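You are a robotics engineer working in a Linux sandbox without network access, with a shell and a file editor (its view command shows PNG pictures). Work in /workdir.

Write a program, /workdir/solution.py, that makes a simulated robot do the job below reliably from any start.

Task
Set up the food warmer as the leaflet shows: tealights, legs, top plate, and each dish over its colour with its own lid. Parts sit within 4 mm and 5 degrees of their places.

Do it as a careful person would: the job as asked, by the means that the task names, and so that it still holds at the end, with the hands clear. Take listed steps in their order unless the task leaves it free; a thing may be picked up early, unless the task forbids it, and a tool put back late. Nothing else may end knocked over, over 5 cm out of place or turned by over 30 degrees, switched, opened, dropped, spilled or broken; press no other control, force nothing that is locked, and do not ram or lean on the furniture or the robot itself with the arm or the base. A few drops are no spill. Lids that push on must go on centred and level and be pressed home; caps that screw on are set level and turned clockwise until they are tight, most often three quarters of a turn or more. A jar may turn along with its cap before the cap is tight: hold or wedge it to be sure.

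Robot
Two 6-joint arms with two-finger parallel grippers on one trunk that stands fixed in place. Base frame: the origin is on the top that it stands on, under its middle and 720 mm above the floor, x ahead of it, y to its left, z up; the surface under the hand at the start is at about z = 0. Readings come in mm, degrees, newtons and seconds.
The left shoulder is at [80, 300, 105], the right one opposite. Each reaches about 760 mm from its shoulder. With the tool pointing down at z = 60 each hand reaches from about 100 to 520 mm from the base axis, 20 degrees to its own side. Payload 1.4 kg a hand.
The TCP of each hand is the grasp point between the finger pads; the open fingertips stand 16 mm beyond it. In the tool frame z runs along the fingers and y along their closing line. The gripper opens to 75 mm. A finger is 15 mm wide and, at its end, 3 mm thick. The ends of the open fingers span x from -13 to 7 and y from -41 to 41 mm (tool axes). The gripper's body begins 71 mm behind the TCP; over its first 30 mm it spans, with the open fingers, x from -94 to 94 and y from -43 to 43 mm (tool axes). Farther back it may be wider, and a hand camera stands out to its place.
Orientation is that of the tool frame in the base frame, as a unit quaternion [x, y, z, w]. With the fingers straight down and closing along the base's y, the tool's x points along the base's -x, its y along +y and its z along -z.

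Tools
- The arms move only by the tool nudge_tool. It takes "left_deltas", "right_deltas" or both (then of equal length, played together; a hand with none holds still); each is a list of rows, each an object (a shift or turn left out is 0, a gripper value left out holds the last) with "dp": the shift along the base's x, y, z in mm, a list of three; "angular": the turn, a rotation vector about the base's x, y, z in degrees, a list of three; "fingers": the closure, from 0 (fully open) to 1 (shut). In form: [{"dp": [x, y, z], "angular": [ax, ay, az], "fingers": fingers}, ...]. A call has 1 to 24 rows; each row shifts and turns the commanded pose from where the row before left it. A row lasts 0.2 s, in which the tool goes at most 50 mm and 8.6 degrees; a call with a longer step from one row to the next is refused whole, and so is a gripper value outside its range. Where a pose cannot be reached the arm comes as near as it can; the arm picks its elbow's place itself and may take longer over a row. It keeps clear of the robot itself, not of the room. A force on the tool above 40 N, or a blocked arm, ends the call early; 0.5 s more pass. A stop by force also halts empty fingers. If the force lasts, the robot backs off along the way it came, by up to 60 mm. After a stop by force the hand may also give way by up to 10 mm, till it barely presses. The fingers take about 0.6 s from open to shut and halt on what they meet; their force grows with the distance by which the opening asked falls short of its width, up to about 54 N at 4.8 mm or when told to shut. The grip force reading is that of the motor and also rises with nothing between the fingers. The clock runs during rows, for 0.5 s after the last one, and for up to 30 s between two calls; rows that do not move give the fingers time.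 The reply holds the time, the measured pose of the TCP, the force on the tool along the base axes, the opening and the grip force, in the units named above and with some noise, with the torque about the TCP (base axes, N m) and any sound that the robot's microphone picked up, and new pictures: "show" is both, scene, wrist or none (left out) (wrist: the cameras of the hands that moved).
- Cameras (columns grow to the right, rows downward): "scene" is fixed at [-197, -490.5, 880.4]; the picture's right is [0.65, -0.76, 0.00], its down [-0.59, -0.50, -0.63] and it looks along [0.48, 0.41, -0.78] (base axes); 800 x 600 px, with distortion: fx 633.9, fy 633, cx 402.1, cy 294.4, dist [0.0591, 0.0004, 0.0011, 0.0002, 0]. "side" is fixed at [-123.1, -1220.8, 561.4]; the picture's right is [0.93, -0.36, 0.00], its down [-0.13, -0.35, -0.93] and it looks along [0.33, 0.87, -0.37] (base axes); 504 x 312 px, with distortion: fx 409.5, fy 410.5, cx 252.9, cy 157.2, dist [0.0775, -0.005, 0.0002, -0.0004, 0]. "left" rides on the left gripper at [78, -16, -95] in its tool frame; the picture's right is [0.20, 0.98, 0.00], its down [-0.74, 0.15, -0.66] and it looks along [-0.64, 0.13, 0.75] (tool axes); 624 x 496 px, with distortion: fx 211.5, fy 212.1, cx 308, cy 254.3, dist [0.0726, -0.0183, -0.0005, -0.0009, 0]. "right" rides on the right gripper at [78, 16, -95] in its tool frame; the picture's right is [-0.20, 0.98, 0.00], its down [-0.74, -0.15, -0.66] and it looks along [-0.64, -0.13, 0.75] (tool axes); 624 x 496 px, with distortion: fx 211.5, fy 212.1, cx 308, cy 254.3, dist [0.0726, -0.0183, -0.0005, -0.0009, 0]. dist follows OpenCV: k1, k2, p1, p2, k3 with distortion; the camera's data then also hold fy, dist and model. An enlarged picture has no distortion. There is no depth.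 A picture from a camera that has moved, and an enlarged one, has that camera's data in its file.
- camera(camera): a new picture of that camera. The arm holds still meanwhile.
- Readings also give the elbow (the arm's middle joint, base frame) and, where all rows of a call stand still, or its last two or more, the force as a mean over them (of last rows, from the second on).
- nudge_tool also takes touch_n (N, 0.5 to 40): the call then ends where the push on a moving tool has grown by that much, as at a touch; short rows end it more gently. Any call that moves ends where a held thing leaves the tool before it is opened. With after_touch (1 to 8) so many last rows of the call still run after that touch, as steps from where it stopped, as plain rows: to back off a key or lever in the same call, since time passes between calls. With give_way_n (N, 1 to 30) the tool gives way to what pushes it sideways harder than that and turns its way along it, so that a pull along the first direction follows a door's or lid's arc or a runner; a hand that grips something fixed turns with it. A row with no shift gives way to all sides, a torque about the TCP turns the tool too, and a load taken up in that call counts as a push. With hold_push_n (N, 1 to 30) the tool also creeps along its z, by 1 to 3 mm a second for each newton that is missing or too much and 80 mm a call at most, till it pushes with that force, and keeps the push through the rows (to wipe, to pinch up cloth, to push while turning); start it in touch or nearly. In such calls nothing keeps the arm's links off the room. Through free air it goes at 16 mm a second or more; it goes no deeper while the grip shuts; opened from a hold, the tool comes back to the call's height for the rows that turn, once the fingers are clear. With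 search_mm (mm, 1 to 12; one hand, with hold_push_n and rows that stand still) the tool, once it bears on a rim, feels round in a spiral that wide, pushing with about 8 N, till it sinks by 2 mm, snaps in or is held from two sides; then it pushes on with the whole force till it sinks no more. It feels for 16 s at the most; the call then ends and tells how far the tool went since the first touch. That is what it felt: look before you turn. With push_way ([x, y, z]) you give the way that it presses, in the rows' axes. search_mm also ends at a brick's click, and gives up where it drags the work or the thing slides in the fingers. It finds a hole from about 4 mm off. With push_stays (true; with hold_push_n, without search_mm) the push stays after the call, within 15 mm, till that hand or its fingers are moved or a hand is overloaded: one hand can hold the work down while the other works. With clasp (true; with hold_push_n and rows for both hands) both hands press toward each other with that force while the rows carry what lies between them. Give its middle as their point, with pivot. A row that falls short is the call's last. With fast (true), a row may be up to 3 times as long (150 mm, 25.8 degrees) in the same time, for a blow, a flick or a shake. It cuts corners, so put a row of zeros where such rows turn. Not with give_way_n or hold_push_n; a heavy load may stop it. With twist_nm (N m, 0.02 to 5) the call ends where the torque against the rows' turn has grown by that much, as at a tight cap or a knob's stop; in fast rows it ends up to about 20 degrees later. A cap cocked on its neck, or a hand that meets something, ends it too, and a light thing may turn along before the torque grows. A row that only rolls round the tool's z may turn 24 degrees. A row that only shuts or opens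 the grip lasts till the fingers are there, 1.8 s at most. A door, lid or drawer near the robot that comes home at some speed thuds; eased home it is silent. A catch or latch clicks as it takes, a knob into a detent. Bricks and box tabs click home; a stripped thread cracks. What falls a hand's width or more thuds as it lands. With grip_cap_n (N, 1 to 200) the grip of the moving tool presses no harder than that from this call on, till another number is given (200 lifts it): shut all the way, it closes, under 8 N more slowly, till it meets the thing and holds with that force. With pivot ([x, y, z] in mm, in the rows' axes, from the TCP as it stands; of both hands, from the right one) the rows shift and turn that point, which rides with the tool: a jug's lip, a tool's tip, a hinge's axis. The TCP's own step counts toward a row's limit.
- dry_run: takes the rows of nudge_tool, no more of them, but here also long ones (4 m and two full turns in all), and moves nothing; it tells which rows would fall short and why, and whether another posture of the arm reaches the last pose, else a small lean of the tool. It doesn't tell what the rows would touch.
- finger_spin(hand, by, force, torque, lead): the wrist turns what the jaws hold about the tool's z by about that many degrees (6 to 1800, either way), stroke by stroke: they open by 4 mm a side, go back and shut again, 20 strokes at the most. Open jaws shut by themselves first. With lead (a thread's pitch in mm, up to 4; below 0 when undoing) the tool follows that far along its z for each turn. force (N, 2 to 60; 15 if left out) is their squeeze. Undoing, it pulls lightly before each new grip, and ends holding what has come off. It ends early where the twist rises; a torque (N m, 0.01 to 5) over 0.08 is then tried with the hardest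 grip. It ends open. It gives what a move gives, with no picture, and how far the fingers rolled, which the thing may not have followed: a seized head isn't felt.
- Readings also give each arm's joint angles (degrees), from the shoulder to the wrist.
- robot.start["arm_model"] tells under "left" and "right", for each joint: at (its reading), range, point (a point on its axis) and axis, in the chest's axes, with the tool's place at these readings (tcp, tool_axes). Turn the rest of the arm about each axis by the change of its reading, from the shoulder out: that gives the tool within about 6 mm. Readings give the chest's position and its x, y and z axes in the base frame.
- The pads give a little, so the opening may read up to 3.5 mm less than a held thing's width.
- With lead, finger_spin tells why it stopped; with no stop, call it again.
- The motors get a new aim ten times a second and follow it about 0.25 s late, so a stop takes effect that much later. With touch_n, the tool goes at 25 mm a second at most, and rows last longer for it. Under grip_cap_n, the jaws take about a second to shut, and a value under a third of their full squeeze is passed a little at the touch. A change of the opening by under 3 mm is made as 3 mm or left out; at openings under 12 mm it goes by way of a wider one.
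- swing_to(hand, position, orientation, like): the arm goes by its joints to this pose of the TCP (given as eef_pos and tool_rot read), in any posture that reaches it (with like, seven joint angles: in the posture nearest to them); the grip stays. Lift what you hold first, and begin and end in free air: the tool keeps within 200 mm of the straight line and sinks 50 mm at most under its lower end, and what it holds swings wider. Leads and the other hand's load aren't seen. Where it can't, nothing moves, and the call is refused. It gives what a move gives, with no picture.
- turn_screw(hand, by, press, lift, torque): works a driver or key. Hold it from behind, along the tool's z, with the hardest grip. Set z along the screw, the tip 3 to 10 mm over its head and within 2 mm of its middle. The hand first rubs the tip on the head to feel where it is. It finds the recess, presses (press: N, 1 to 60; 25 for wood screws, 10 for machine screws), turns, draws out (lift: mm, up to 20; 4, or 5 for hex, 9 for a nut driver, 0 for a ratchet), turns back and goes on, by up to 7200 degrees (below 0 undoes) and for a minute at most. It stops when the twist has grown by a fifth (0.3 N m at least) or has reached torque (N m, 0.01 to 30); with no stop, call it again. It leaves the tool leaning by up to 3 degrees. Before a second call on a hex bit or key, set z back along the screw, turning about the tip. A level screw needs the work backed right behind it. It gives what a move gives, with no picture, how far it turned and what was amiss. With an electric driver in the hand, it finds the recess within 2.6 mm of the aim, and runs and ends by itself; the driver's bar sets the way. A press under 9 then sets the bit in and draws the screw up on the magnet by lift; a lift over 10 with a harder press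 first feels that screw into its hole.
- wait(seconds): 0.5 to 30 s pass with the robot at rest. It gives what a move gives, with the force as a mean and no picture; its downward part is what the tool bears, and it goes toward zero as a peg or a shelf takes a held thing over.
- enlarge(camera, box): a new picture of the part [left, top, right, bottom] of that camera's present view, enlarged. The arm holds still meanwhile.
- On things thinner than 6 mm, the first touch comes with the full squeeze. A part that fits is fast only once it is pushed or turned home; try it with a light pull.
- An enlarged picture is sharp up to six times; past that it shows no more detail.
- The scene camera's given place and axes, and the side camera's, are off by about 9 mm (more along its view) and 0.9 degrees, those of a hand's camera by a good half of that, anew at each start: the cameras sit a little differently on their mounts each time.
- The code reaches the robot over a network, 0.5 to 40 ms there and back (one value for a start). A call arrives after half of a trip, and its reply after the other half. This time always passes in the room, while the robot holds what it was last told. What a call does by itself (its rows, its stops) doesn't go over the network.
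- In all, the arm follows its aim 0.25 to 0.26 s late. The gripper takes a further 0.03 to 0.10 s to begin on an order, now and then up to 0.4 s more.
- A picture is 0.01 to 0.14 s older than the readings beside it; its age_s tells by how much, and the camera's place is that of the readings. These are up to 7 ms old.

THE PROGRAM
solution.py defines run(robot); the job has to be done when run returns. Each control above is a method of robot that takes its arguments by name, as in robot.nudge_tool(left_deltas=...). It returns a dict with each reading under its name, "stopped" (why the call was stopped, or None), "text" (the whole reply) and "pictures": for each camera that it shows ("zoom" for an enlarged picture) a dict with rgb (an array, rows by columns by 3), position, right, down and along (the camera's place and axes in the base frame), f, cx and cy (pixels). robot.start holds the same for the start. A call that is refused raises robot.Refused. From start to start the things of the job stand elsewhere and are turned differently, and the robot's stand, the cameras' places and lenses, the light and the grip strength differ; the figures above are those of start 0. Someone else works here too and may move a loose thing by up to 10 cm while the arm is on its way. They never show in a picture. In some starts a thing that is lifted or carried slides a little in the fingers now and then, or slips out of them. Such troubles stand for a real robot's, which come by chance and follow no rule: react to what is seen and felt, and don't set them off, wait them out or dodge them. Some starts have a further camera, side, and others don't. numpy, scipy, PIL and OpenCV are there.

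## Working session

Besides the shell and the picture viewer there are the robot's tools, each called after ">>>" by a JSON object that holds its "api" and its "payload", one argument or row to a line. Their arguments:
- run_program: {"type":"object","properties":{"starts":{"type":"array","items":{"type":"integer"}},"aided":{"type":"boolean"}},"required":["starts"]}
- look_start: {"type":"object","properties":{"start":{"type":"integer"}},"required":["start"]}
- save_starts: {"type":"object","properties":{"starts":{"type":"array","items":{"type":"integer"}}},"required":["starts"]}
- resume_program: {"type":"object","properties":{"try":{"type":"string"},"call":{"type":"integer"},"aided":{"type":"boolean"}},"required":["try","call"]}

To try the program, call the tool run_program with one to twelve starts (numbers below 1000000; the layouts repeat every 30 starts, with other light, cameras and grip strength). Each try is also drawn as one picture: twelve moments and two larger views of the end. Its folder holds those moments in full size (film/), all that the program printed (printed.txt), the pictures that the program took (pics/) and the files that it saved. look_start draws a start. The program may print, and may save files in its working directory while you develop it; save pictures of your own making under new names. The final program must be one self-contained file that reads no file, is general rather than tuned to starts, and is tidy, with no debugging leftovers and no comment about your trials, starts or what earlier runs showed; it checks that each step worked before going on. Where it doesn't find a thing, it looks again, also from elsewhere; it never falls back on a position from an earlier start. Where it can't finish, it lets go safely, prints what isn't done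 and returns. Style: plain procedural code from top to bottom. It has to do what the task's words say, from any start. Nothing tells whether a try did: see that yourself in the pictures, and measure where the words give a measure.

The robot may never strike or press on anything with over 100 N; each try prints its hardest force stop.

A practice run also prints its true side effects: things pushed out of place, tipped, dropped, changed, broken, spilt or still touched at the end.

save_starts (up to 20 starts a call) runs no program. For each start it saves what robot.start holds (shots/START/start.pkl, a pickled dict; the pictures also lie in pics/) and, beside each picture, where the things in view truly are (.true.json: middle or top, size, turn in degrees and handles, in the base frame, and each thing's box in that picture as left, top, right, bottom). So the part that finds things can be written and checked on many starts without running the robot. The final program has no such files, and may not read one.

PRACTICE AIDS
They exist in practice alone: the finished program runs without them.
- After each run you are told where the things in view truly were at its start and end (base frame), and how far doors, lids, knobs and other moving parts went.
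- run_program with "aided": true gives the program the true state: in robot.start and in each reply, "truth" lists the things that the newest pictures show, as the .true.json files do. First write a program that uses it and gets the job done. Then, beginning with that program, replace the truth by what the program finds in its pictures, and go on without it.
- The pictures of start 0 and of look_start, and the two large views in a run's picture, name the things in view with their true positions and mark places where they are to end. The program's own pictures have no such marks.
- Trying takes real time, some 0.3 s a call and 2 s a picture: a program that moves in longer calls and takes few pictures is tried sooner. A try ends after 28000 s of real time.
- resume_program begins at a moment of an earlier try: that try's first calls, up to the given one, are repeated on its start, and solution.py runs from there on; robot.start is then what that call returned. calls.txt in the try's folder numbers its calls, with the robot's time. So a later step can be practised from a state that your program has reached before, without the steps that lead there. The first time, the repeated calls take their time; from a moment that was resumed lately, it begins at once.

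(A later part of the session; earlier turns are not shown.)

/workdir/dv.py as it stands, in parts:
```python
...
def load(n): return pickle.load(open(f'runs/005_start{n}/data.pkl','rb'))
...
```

View /workdir/start0/pics/000_scene.png

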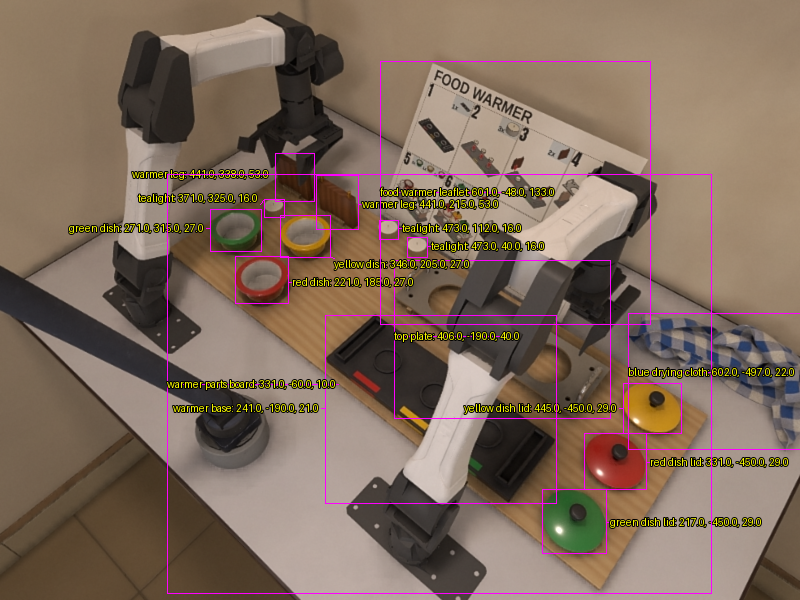

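```bash
cd /workdir && cat collect_body.py && cat geo.py | head -80 && ls runs runs/005_start2 && head -30 runs/005_start2/calls.txt && python3 -c "
import pickle
s=pickle.load(open('shots/0/start.pkl','rb'));print({k:(v if k not in('pictures','arm_model') else '...') for k,v in s.items()})
print(s['arm_model'])
" && cat shots/0/pics/000_scene.true.json | head -c 2500
```

```text
import pickle
def run(robot):
    data=[]
    r=robot.nudge_tool(right_deltas=[{"dp":[-20,-15,0]}]*6)
    def snap(cam,X,rad):
        p=robot.start['pictures'][cam];H,W=p['rgb'].shape[:2]
        d=np.array(X)-p['position'];z=d@p['along']
        u,v,k=p['cx']+p['f']*(d@p['right'])/z,p['cy']+p['f']*(d@p['down'])/z,p['f']/z
        w=rad*k;h=w*.75
        u=np.clip(u,w,W-w);v=np.clip(v,h,H-h)
        q=robot.enlarge(camera=cam,box=[int(u-w),int(v-h),int(u+w),int(v+h)])
        data.append(dict(pic=q['pictures']['zoom'],r={k:v for k,v in r.items() if k not in('pictures','truth')}))
    snap('side',np.array(r['right_eef_pos'])+[0,0,110],200)
    r=robot.nudge_tool(right_deltas=[{"angular":[0,0,-15]}]*6)
    snap('side',np.array(r['right_eef_pos'])+[0,0,110],200)
    snap('side',[280,-450,30],130)
    snap('side',[406,-362,40],100)
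    snap('side',[221,185,30],120)
    pickle.dump(data,open('data.pkl','wb'))
from vis import *
G=dict(base_h=14,base_x=60,base_y=180,mark_x0=-55,mark_x1=-45,mark_y=25,pitch=98,slot_y=158,slot_ox=50,slot_oy=11.5,slot_h=26,
 plate_t=3,plate_x=56,plate_y=180,hole_r=39,hole_p=98,pin_x=36,pin_y=158,pinhole_r=4.5,
 dish_R=46,dish_r=35,dish_h=38,dish_ft=3,dish_rb=32,dish_rt=37,dish_hi=38,
 lid_R=42,lid_z0=5,lid_z1=8,lid_zm=15,lid_zt=18,knob_r=10,knob_z0=33,knob_z1=40,knob_rt=7,knob_rs=5,
 tea_r=19,tea_h=16,leg_x=45,leg_y=7,leg_h=76,lpin_x=36,lpin_r=3.5,lpin_h=89,board_x=165,board_y=460)
def parts(kind,G,c='red'):
    g=type('g',(),G)
    if kind=='board': return [box(-g.board_x,g.board_x,-g.board_y,g.board_y,-8,0,'wood')]
    if kind=='base':
        P=[box(-g.base_x,g.base_x,-g.base_y,g.base_y,0,g.base_h,'black')]
        for y,c in zip((g.pitch,0,-g.pitch),('red','yellow','green')):
            P.append(sheet(rectangle(g.mark_x0,g.mark_x1,y-g.mark_y,y+g.mark_y,g.base_h+0.3),[],c))
        for y in(g.slot_y,-g.slot_y): P.append(box(-g.slot_ox,g.slot_ox,y-g.slot_oy,y+g.slot_oy,g.base_h,g.slot_h,'black'))
        return P
    if kind=='plate':
        holes=[circle(g.hole_r,g.plate_t,(0,y)) for y in(-g.hole_p,0,g.hole_p)]+[circle(g.pinhole_r,g.plate_t,(x,y),8) for x in(-g.pin_x,g.pin_x) for y in(-g.pin_y,g.pin_y)]
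        P=[sheet(rectangle(-g.plate_x,g.plate_x,-g.plate_y,g.plate_y,g.plate_t),holes,'steel')]
        for y in(-172,172):
            P+=[box(-32,32,y-4,y+4,30,38,'unknown'),box(-32,-24,y-4,y+4,3,30,'unknown'),box(24,32,y-4,y+4,3,30,'unknown')]
        return P
    if kind=='dish': return [lathe([(0,0),(g.dish_rb,0),(g.dish_rt,g.dish_h-g.dish_ft),(g.dish_R,g.dish_h-g.dish_ft),(g.dish_R,g.dish_h),(g.dish_r,g.dish_hi),(30,3),(0,3)],[c]*5+['glaze']*2)]
    if kind=='lid': return [lathe([(0,g.lid_z0),(g.lid_R,g.lid_z0),(g.lid_R,g.lid_z1),(22,g.lid_zm),(g.knob_rs,g.lid_zt),(g.knob_rs,g.knob_z0-3),(g.knob_r,g.knob_z0),(g.knob_r,g.knob_z1),(g.knob_rt,42),(0,42)],[c]*4+['black']*5)]
    if kind=='tealight': return [lathe([(g.tea_r,0),(g.tea_r,g.tea_h),(0,g.tea_h)],['foil','wax'],n=24)]
    if kind=='leg': return [box(-g.leg_x,g.leg_x,-g.leg_y,g.leg_y,0,g.leg_h,'walnut')]+[lathe([(g.lpin_r,g.leg_h),(g.lpin_r,g.lpin_h-2),(1.5,g.lpin_h),(0,g.lpin_h)],'brass',(x,0),8) for x in(-g.lpin_x,g.lpin_x)]
WORLD=[('board',None,upright(331,-60,8)),('base',None,upright(241,-190,8)),('plate',None,upright(406,-190,20)),
('dish','red',upright(221,185,8)),('dish','yellow',upright(346,205,8)),('dish','green',upright(271,315,8)),
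('lid','red',upright(331,-450,8)),('lid','yellow',upright(445,-450,8)),('lid','green',upright(217,-450,8)),
('tealight',None,upright(473,40,8)),('tealight',None,upright(473,112,8)),('tealight',None,upright(371,325,8)),
('leg',None,upright(441,215,8,90)),('leg',None,upright(441,338,8,90))]
def mkview(pic):
    return {'rgb':pic['rgb'].astype(np.float32),'lens':lens_of(pic),'T':camera_of(pic),'read':camera_of(pic),'cast':np.zeros(3)}
def draw(view,e,off=None,cl=None,k=2,g=0.75):
    im=(255*(view['rgb']/255.)**g).astype(np.uint8)
    im=cv2.resize(im,None,fx=k,fy=k,interpolation=cv2.INTER_CUBIC)
    if e is None: return im
    for i,p in enumerate(e['pixels']):
        col=(255,0,255) if off is None else ((0,255,255) if cl[i]>0.3 and abs(off[i])<1 else (255,0,255))
        cv2.circle(im,(int((p[0]+.5)*k*8-4),int((p[1]+.5)*k*8-4)),8,col,-1,cv2.LINE_AA,3)
    return im
FINGER=[(-58,-45,5.5,3.6,27.3),(-45,-42,5.7,2.8,21.8),(-25,-40,6,1.6,12.9),(-6,-24,5,0.1,6.8),(10,-11.8,6,0,3.7),(16,-5.2,5.7,0,2.5)]
FM=[mesh(solid([rectangle(a,b,*sorted((sg*c,sg*d)),z) for z,a,b,c,d in FINGER],'finger')) for sg in(1,-1)]
BODY=mesh(box(-40,12,-68,68,-150,-53,'unknown'))
def hand_scene(C,op): return [(FM[0],C@pose((0,op/2,0))),(FM[1],C@pose((0,-op/2,0))),(BODY,C)]
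runs:
003_start2
004_start2
005_start2
005_start3
005_start9
006_start0

runs/005_start2:
calls.txt
data.pkl
film
film.png
pics
printed.txt
solution.py
1 1.2 s nudge_tool
2 1.9 s nudge_tool
3 3.4 s nudge_tool
4 4.1 s nudge_tool
5 4.1 s camera
6 4.2 s camera
7 6.9 s nudge_tool
8 7.6 s nudge_tool
9 7.6 s camera
10 7.7 s enlarge
11 7.7 s enlarge
12 7.7 s enlarge
13 7.8 s enlarge
14 7.8 s enlarge
15 7.8 s enlarge
16 7.8 s enlarge
17 7.9 s enlarge
18 10.6 s nudge_tool
19 11.3 s nudge_tool
20 13.1 s nudge_tool
21 13.8 s nudge_tool
22 13.8 s camera
23 13.8 s camera
24 13.8 s enlarge
25 13.9 s enlarge
26 15.6 s nudge_tool
27 16.3 s nudge_tool
28 16.3 s camera
29 16.4 s camera
30 16.4 s enlarge
{'stopped': None, 'text': 't: 0.0\nleft_eef_pos: [396.5, 297.1, 113.9]\nleft_tool_rot: [0.0, 1.0, -0.002, -0.012]\nleft_wrist_force: [0.1, -0.3, 0.3]\nleft_ft_torque: [-0.03, 0.01, 0.02]\nleft_opening: 75.0\nleft_gripper_force: 0.0\nleft_joint angles: [0.4, 25.7, 0.0, 75.8, 79.9, 89.8, 0.4]\nleft_elbow: [193.9, 299.1, 343.1]\nright_eef_pos: [397.2, -296.8, 120.8]\nright_tool_rot: [0.0, 1.0, 0.002, -0.016]\nright_wrist_force: [0.0, -0.4, -0.2]\nright_ft_torque: [0.03, 0.01, 0.02]\nright_opening: 75.0\nright_gripper_force: 0.1\nright_joint angles: [0.4, 26.4, 0.0, 73.2, 82.2, 89.8, 0.3]\nright_elbow: [197.0, -298.9, 341.0]\nchest position: [-0.1, 0.0, 104.9]\nchest axes: [[1.0, 0.0, 0.0], [0.0, 1.0, 0.0], [0.0, 0.0, 1.0]]', 't': 0.0, 'left_eef_pos': [396.5, 297.1, 113.9], 'left_tool_rot': [0.0, 1.0, -0.002, -0.012], 'left_wrist_force': [0.1, -0.3, 0.3], 'left_ft_torque': [-0.03, 0.01, 0.02], 'left_opening': 75.0, 'left_gripper_force': 0.0, 'left_joint angles': [0.4, 25.7, 0.0, 75.8, 79.9, 89.8, 0.4], 'left_elbow': [193.9, 299.1, 343.1], 'right_eef_pos': [397.2, -296.8, 120.8], 'right_tool_rot':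 [0.0, 1.0, 0.002, -0.016], 'right_wrist_force': [0.0, -0.4, -0.2], 'right_ft_torque': [0.03, 0.01, 0.02], 'right_opening': 75.0, 'right_gripper_force': 0.1, 'right_joint angles': [0.4, 26.4, 0.0, 73.2, 82.2, 89.8, 0.3], 'right_elbow': [197.0, -298.9, 341.0], 'chest position': [-0.1, 0.0, 104.9], 'chest axes': [[1.0, 0.0, 0.0], [0.0, 1.0, 0.0], [0.0, 0.0, 1.0]], 'pictures': '...', 'arm_model': '...'}
{'left': {'at': [0.36, 25.68, 0.0, 75.82, 79.89, 89.79, 0.38], 'range': [[-148.0, 173.0], [-88.0, 118.0], [0.0, 0.0], [2.0, 175.0], [-88.0, 88.0], [2.0, 178.0], [-118.0, 118.0]], 'point': [[60.0, 300.0, -40.9], [80.0, 299.8, 0.0], [80.0, 299.8, 0.0], [194.4, 299.1, 238.0], [446.5, 297.5, 247.9], [484.1, 297.3, 172.9], [443.8, 297.4, 138.6]], 'axis': [[0.0, 0.0, -1.0], [0.0063, 1.0, 0.0], [0.0, 0.0, 0.0], [0.0063, 1.0, 0.0], [0.0063, 1.0, 0.0], [0.9997, -0.0063, -0.0244], [0.0244, 0.0035, 0.9997]], 'slides': [False, False, False, False, False, False, False], 'tcp': [396.6, 297.0, 8.7], 'tool_axes': [[-0.9997, -0.0003, 0.0244], [-0.0004, 1.0, -0.0035], [-0.0244, -0.0035, -0.9997]]}, 'right': {'at': [0.38, 26.42, 0.0, 73.25, 82.19, 89.82, 0.33], 'range': [[-148.0, 173.0], [-88.0, 118.0], [0.0, 0.0], [2.0, 175.0], [-88.0, 88.0], [2.0, 178.0], [-118.0, 118.0]], 'point': [[60.0, -300.0, -40.9], [80.0, -299.8, 0.0], [80.0, -299.8, 0.0], [197.4, -299.1, 236.5], [449.0, -297.4, 254.5], [486.1, -297.2, 179.3], [445.5, -297.4, 145.3]], 'axis': [[0.0, 0.0, 1.0], [-0.0066, 1.0, 0.0], [0.0, 0.0, 0.0], [-0.0066, 1.0, 0.0], [-0.0066, 1.0, 0.0], [-0.9995, -0.0066, 0.0323], [-0.0324, 0.003, -0.9995]], 'slides': [False, False, False, False, False, False, False], 'tcp': [397.3, -297.0, 15.7], 'tool_axes': [[-0.9995, -0.0007, 0.0324], [-0.0006, 1.0, 0.003], [-0.0324, 0.003, -0.9995]]}}
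{"time_s": 0.0, "things": [{"name": "warmer leg", "centre": [441.0, 215.0, 53.0], "size": [14.0, 90.0, 89.0], "yaw": 0.0, "tilt": 0, "foot_top_z": [8.0, 97.0], "box": [316, 175, 358, 229]}, {"name": "warmer leg", "centre": [441.0, 338.0, 53.0], "size": [14.0, 90.0, 89.0], "yaw": 0.0, "tilt": 0, "foot_top_z": [8.0, 97.0], "box": [275, 153, 314, 201]}, {"name": "top plate", "centre": [406.0, -190.0, 40.0], "size": [360.0, 112.0, 40.0], "yaw": -90.0, "tilt": 0, "foot_top_z": [20.0, 60.0], "handles": [[406.0, -18.0, 54.0], [406.0, -362.0, 54.0]], "box": [394, 260, 610, 418]}, {"name": "tealight", "centre": [473.0, 40.0, 16.0], "size": [38.0, 38.0, 16.0], "yaw": -90.0, "tilt": 0, "foot_top_z": [8.0, 24.0], "box": [407, 237, 427, 257]}, {"name": "red dish", "centre": [221.0, 185.0, 27.0], "size": [92.0, 92.0, 38.0], "yaw": -90.0, "tilt": 0, "foot_top_z": [8.0, 46.0], "box": [235, 256, 288, 303]}, {"name": "red dish lid", "centre": [331.0, -450.0, 29.0], "size": [84.0, 84.0, 42.0], "yaw": -90.0, "tilt": 0, "foot_top_z": [8.0, 50.0], "handles": [[331.0, -450.0, 45.0]], "box": [584, 433, 646, 489]}, {"name": "tealight", "centre": [473.0, 112.0, 16.0], "size": [38.0, 38.0, 16.0], "yaw": -90.0, "tilt": 0, "foot_top_z": [8.0, 24.0], "box": [379, 220, 398, 239]}, {"name": "yellow dish", "centre": [346.0, 205.0, 27.0], "size": [92.0, 92.0, 38.0], "yaw": -90.0, "tilt": 0, "foot_top_z": [8.0, 46.0], "box": [280, 215, 330, 257]}, {"name": "yellow dish lid", "centre": [445.0, -450.0, 29.0], "size": [84.0, 84.0, 42.0], "yaw": -90.0, "tilt": 0, "foot_top_z": [8.0, 50.0], "handles": [[445.0, -450.0, 45.0]], "box": [623, 383, 681, 433]}, {"name": "tealight", "centre": [371.0, 325.0, 16.0], "size": [38.0, 38.0, 16.0], "yaw": -90.0, "tilt": 0, "foot_top_z": [8.0, 24.0], "box": [264, 199, 284, 217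]}, {"name": "green dish", "centre": [271.0, 315.0, 27.0], "size": [92.0, 92.0, 38.0], "yaw": -90.0, "tilt": 0, "foot_top_z": [8.0, 46.0], "box": [210, 209, 261, 251]}, {"name": "green dish lid", "centre": [217.0, -450.0, 29.0], "size": [84.0, 84.0, 42.0], "yaw": -90.0, "tilt": 0, "foot_top_z": [8.0, 50.0], "handles": [[217.0, -450.0, 45.0]], "box": [542, 489, 606, 553]}, {"name": "warmer base", "centre": [241.0, -190.0, 21.0], "size": [360.0, 120.0, 26.0], "yaw": -90.0, "tilt": 0, "foot_top_z": [8.0, 34.0], "box": [325, 315, 556, 503]}, {"name": "warmer parts board", "centre": [331.0, -60.0, 10.0], "size": [920.0, 330.0, 20.0], "yaw": -90.0, "tilt": 0, "foot_top_z": [0.0, 20.0], "box": [
```

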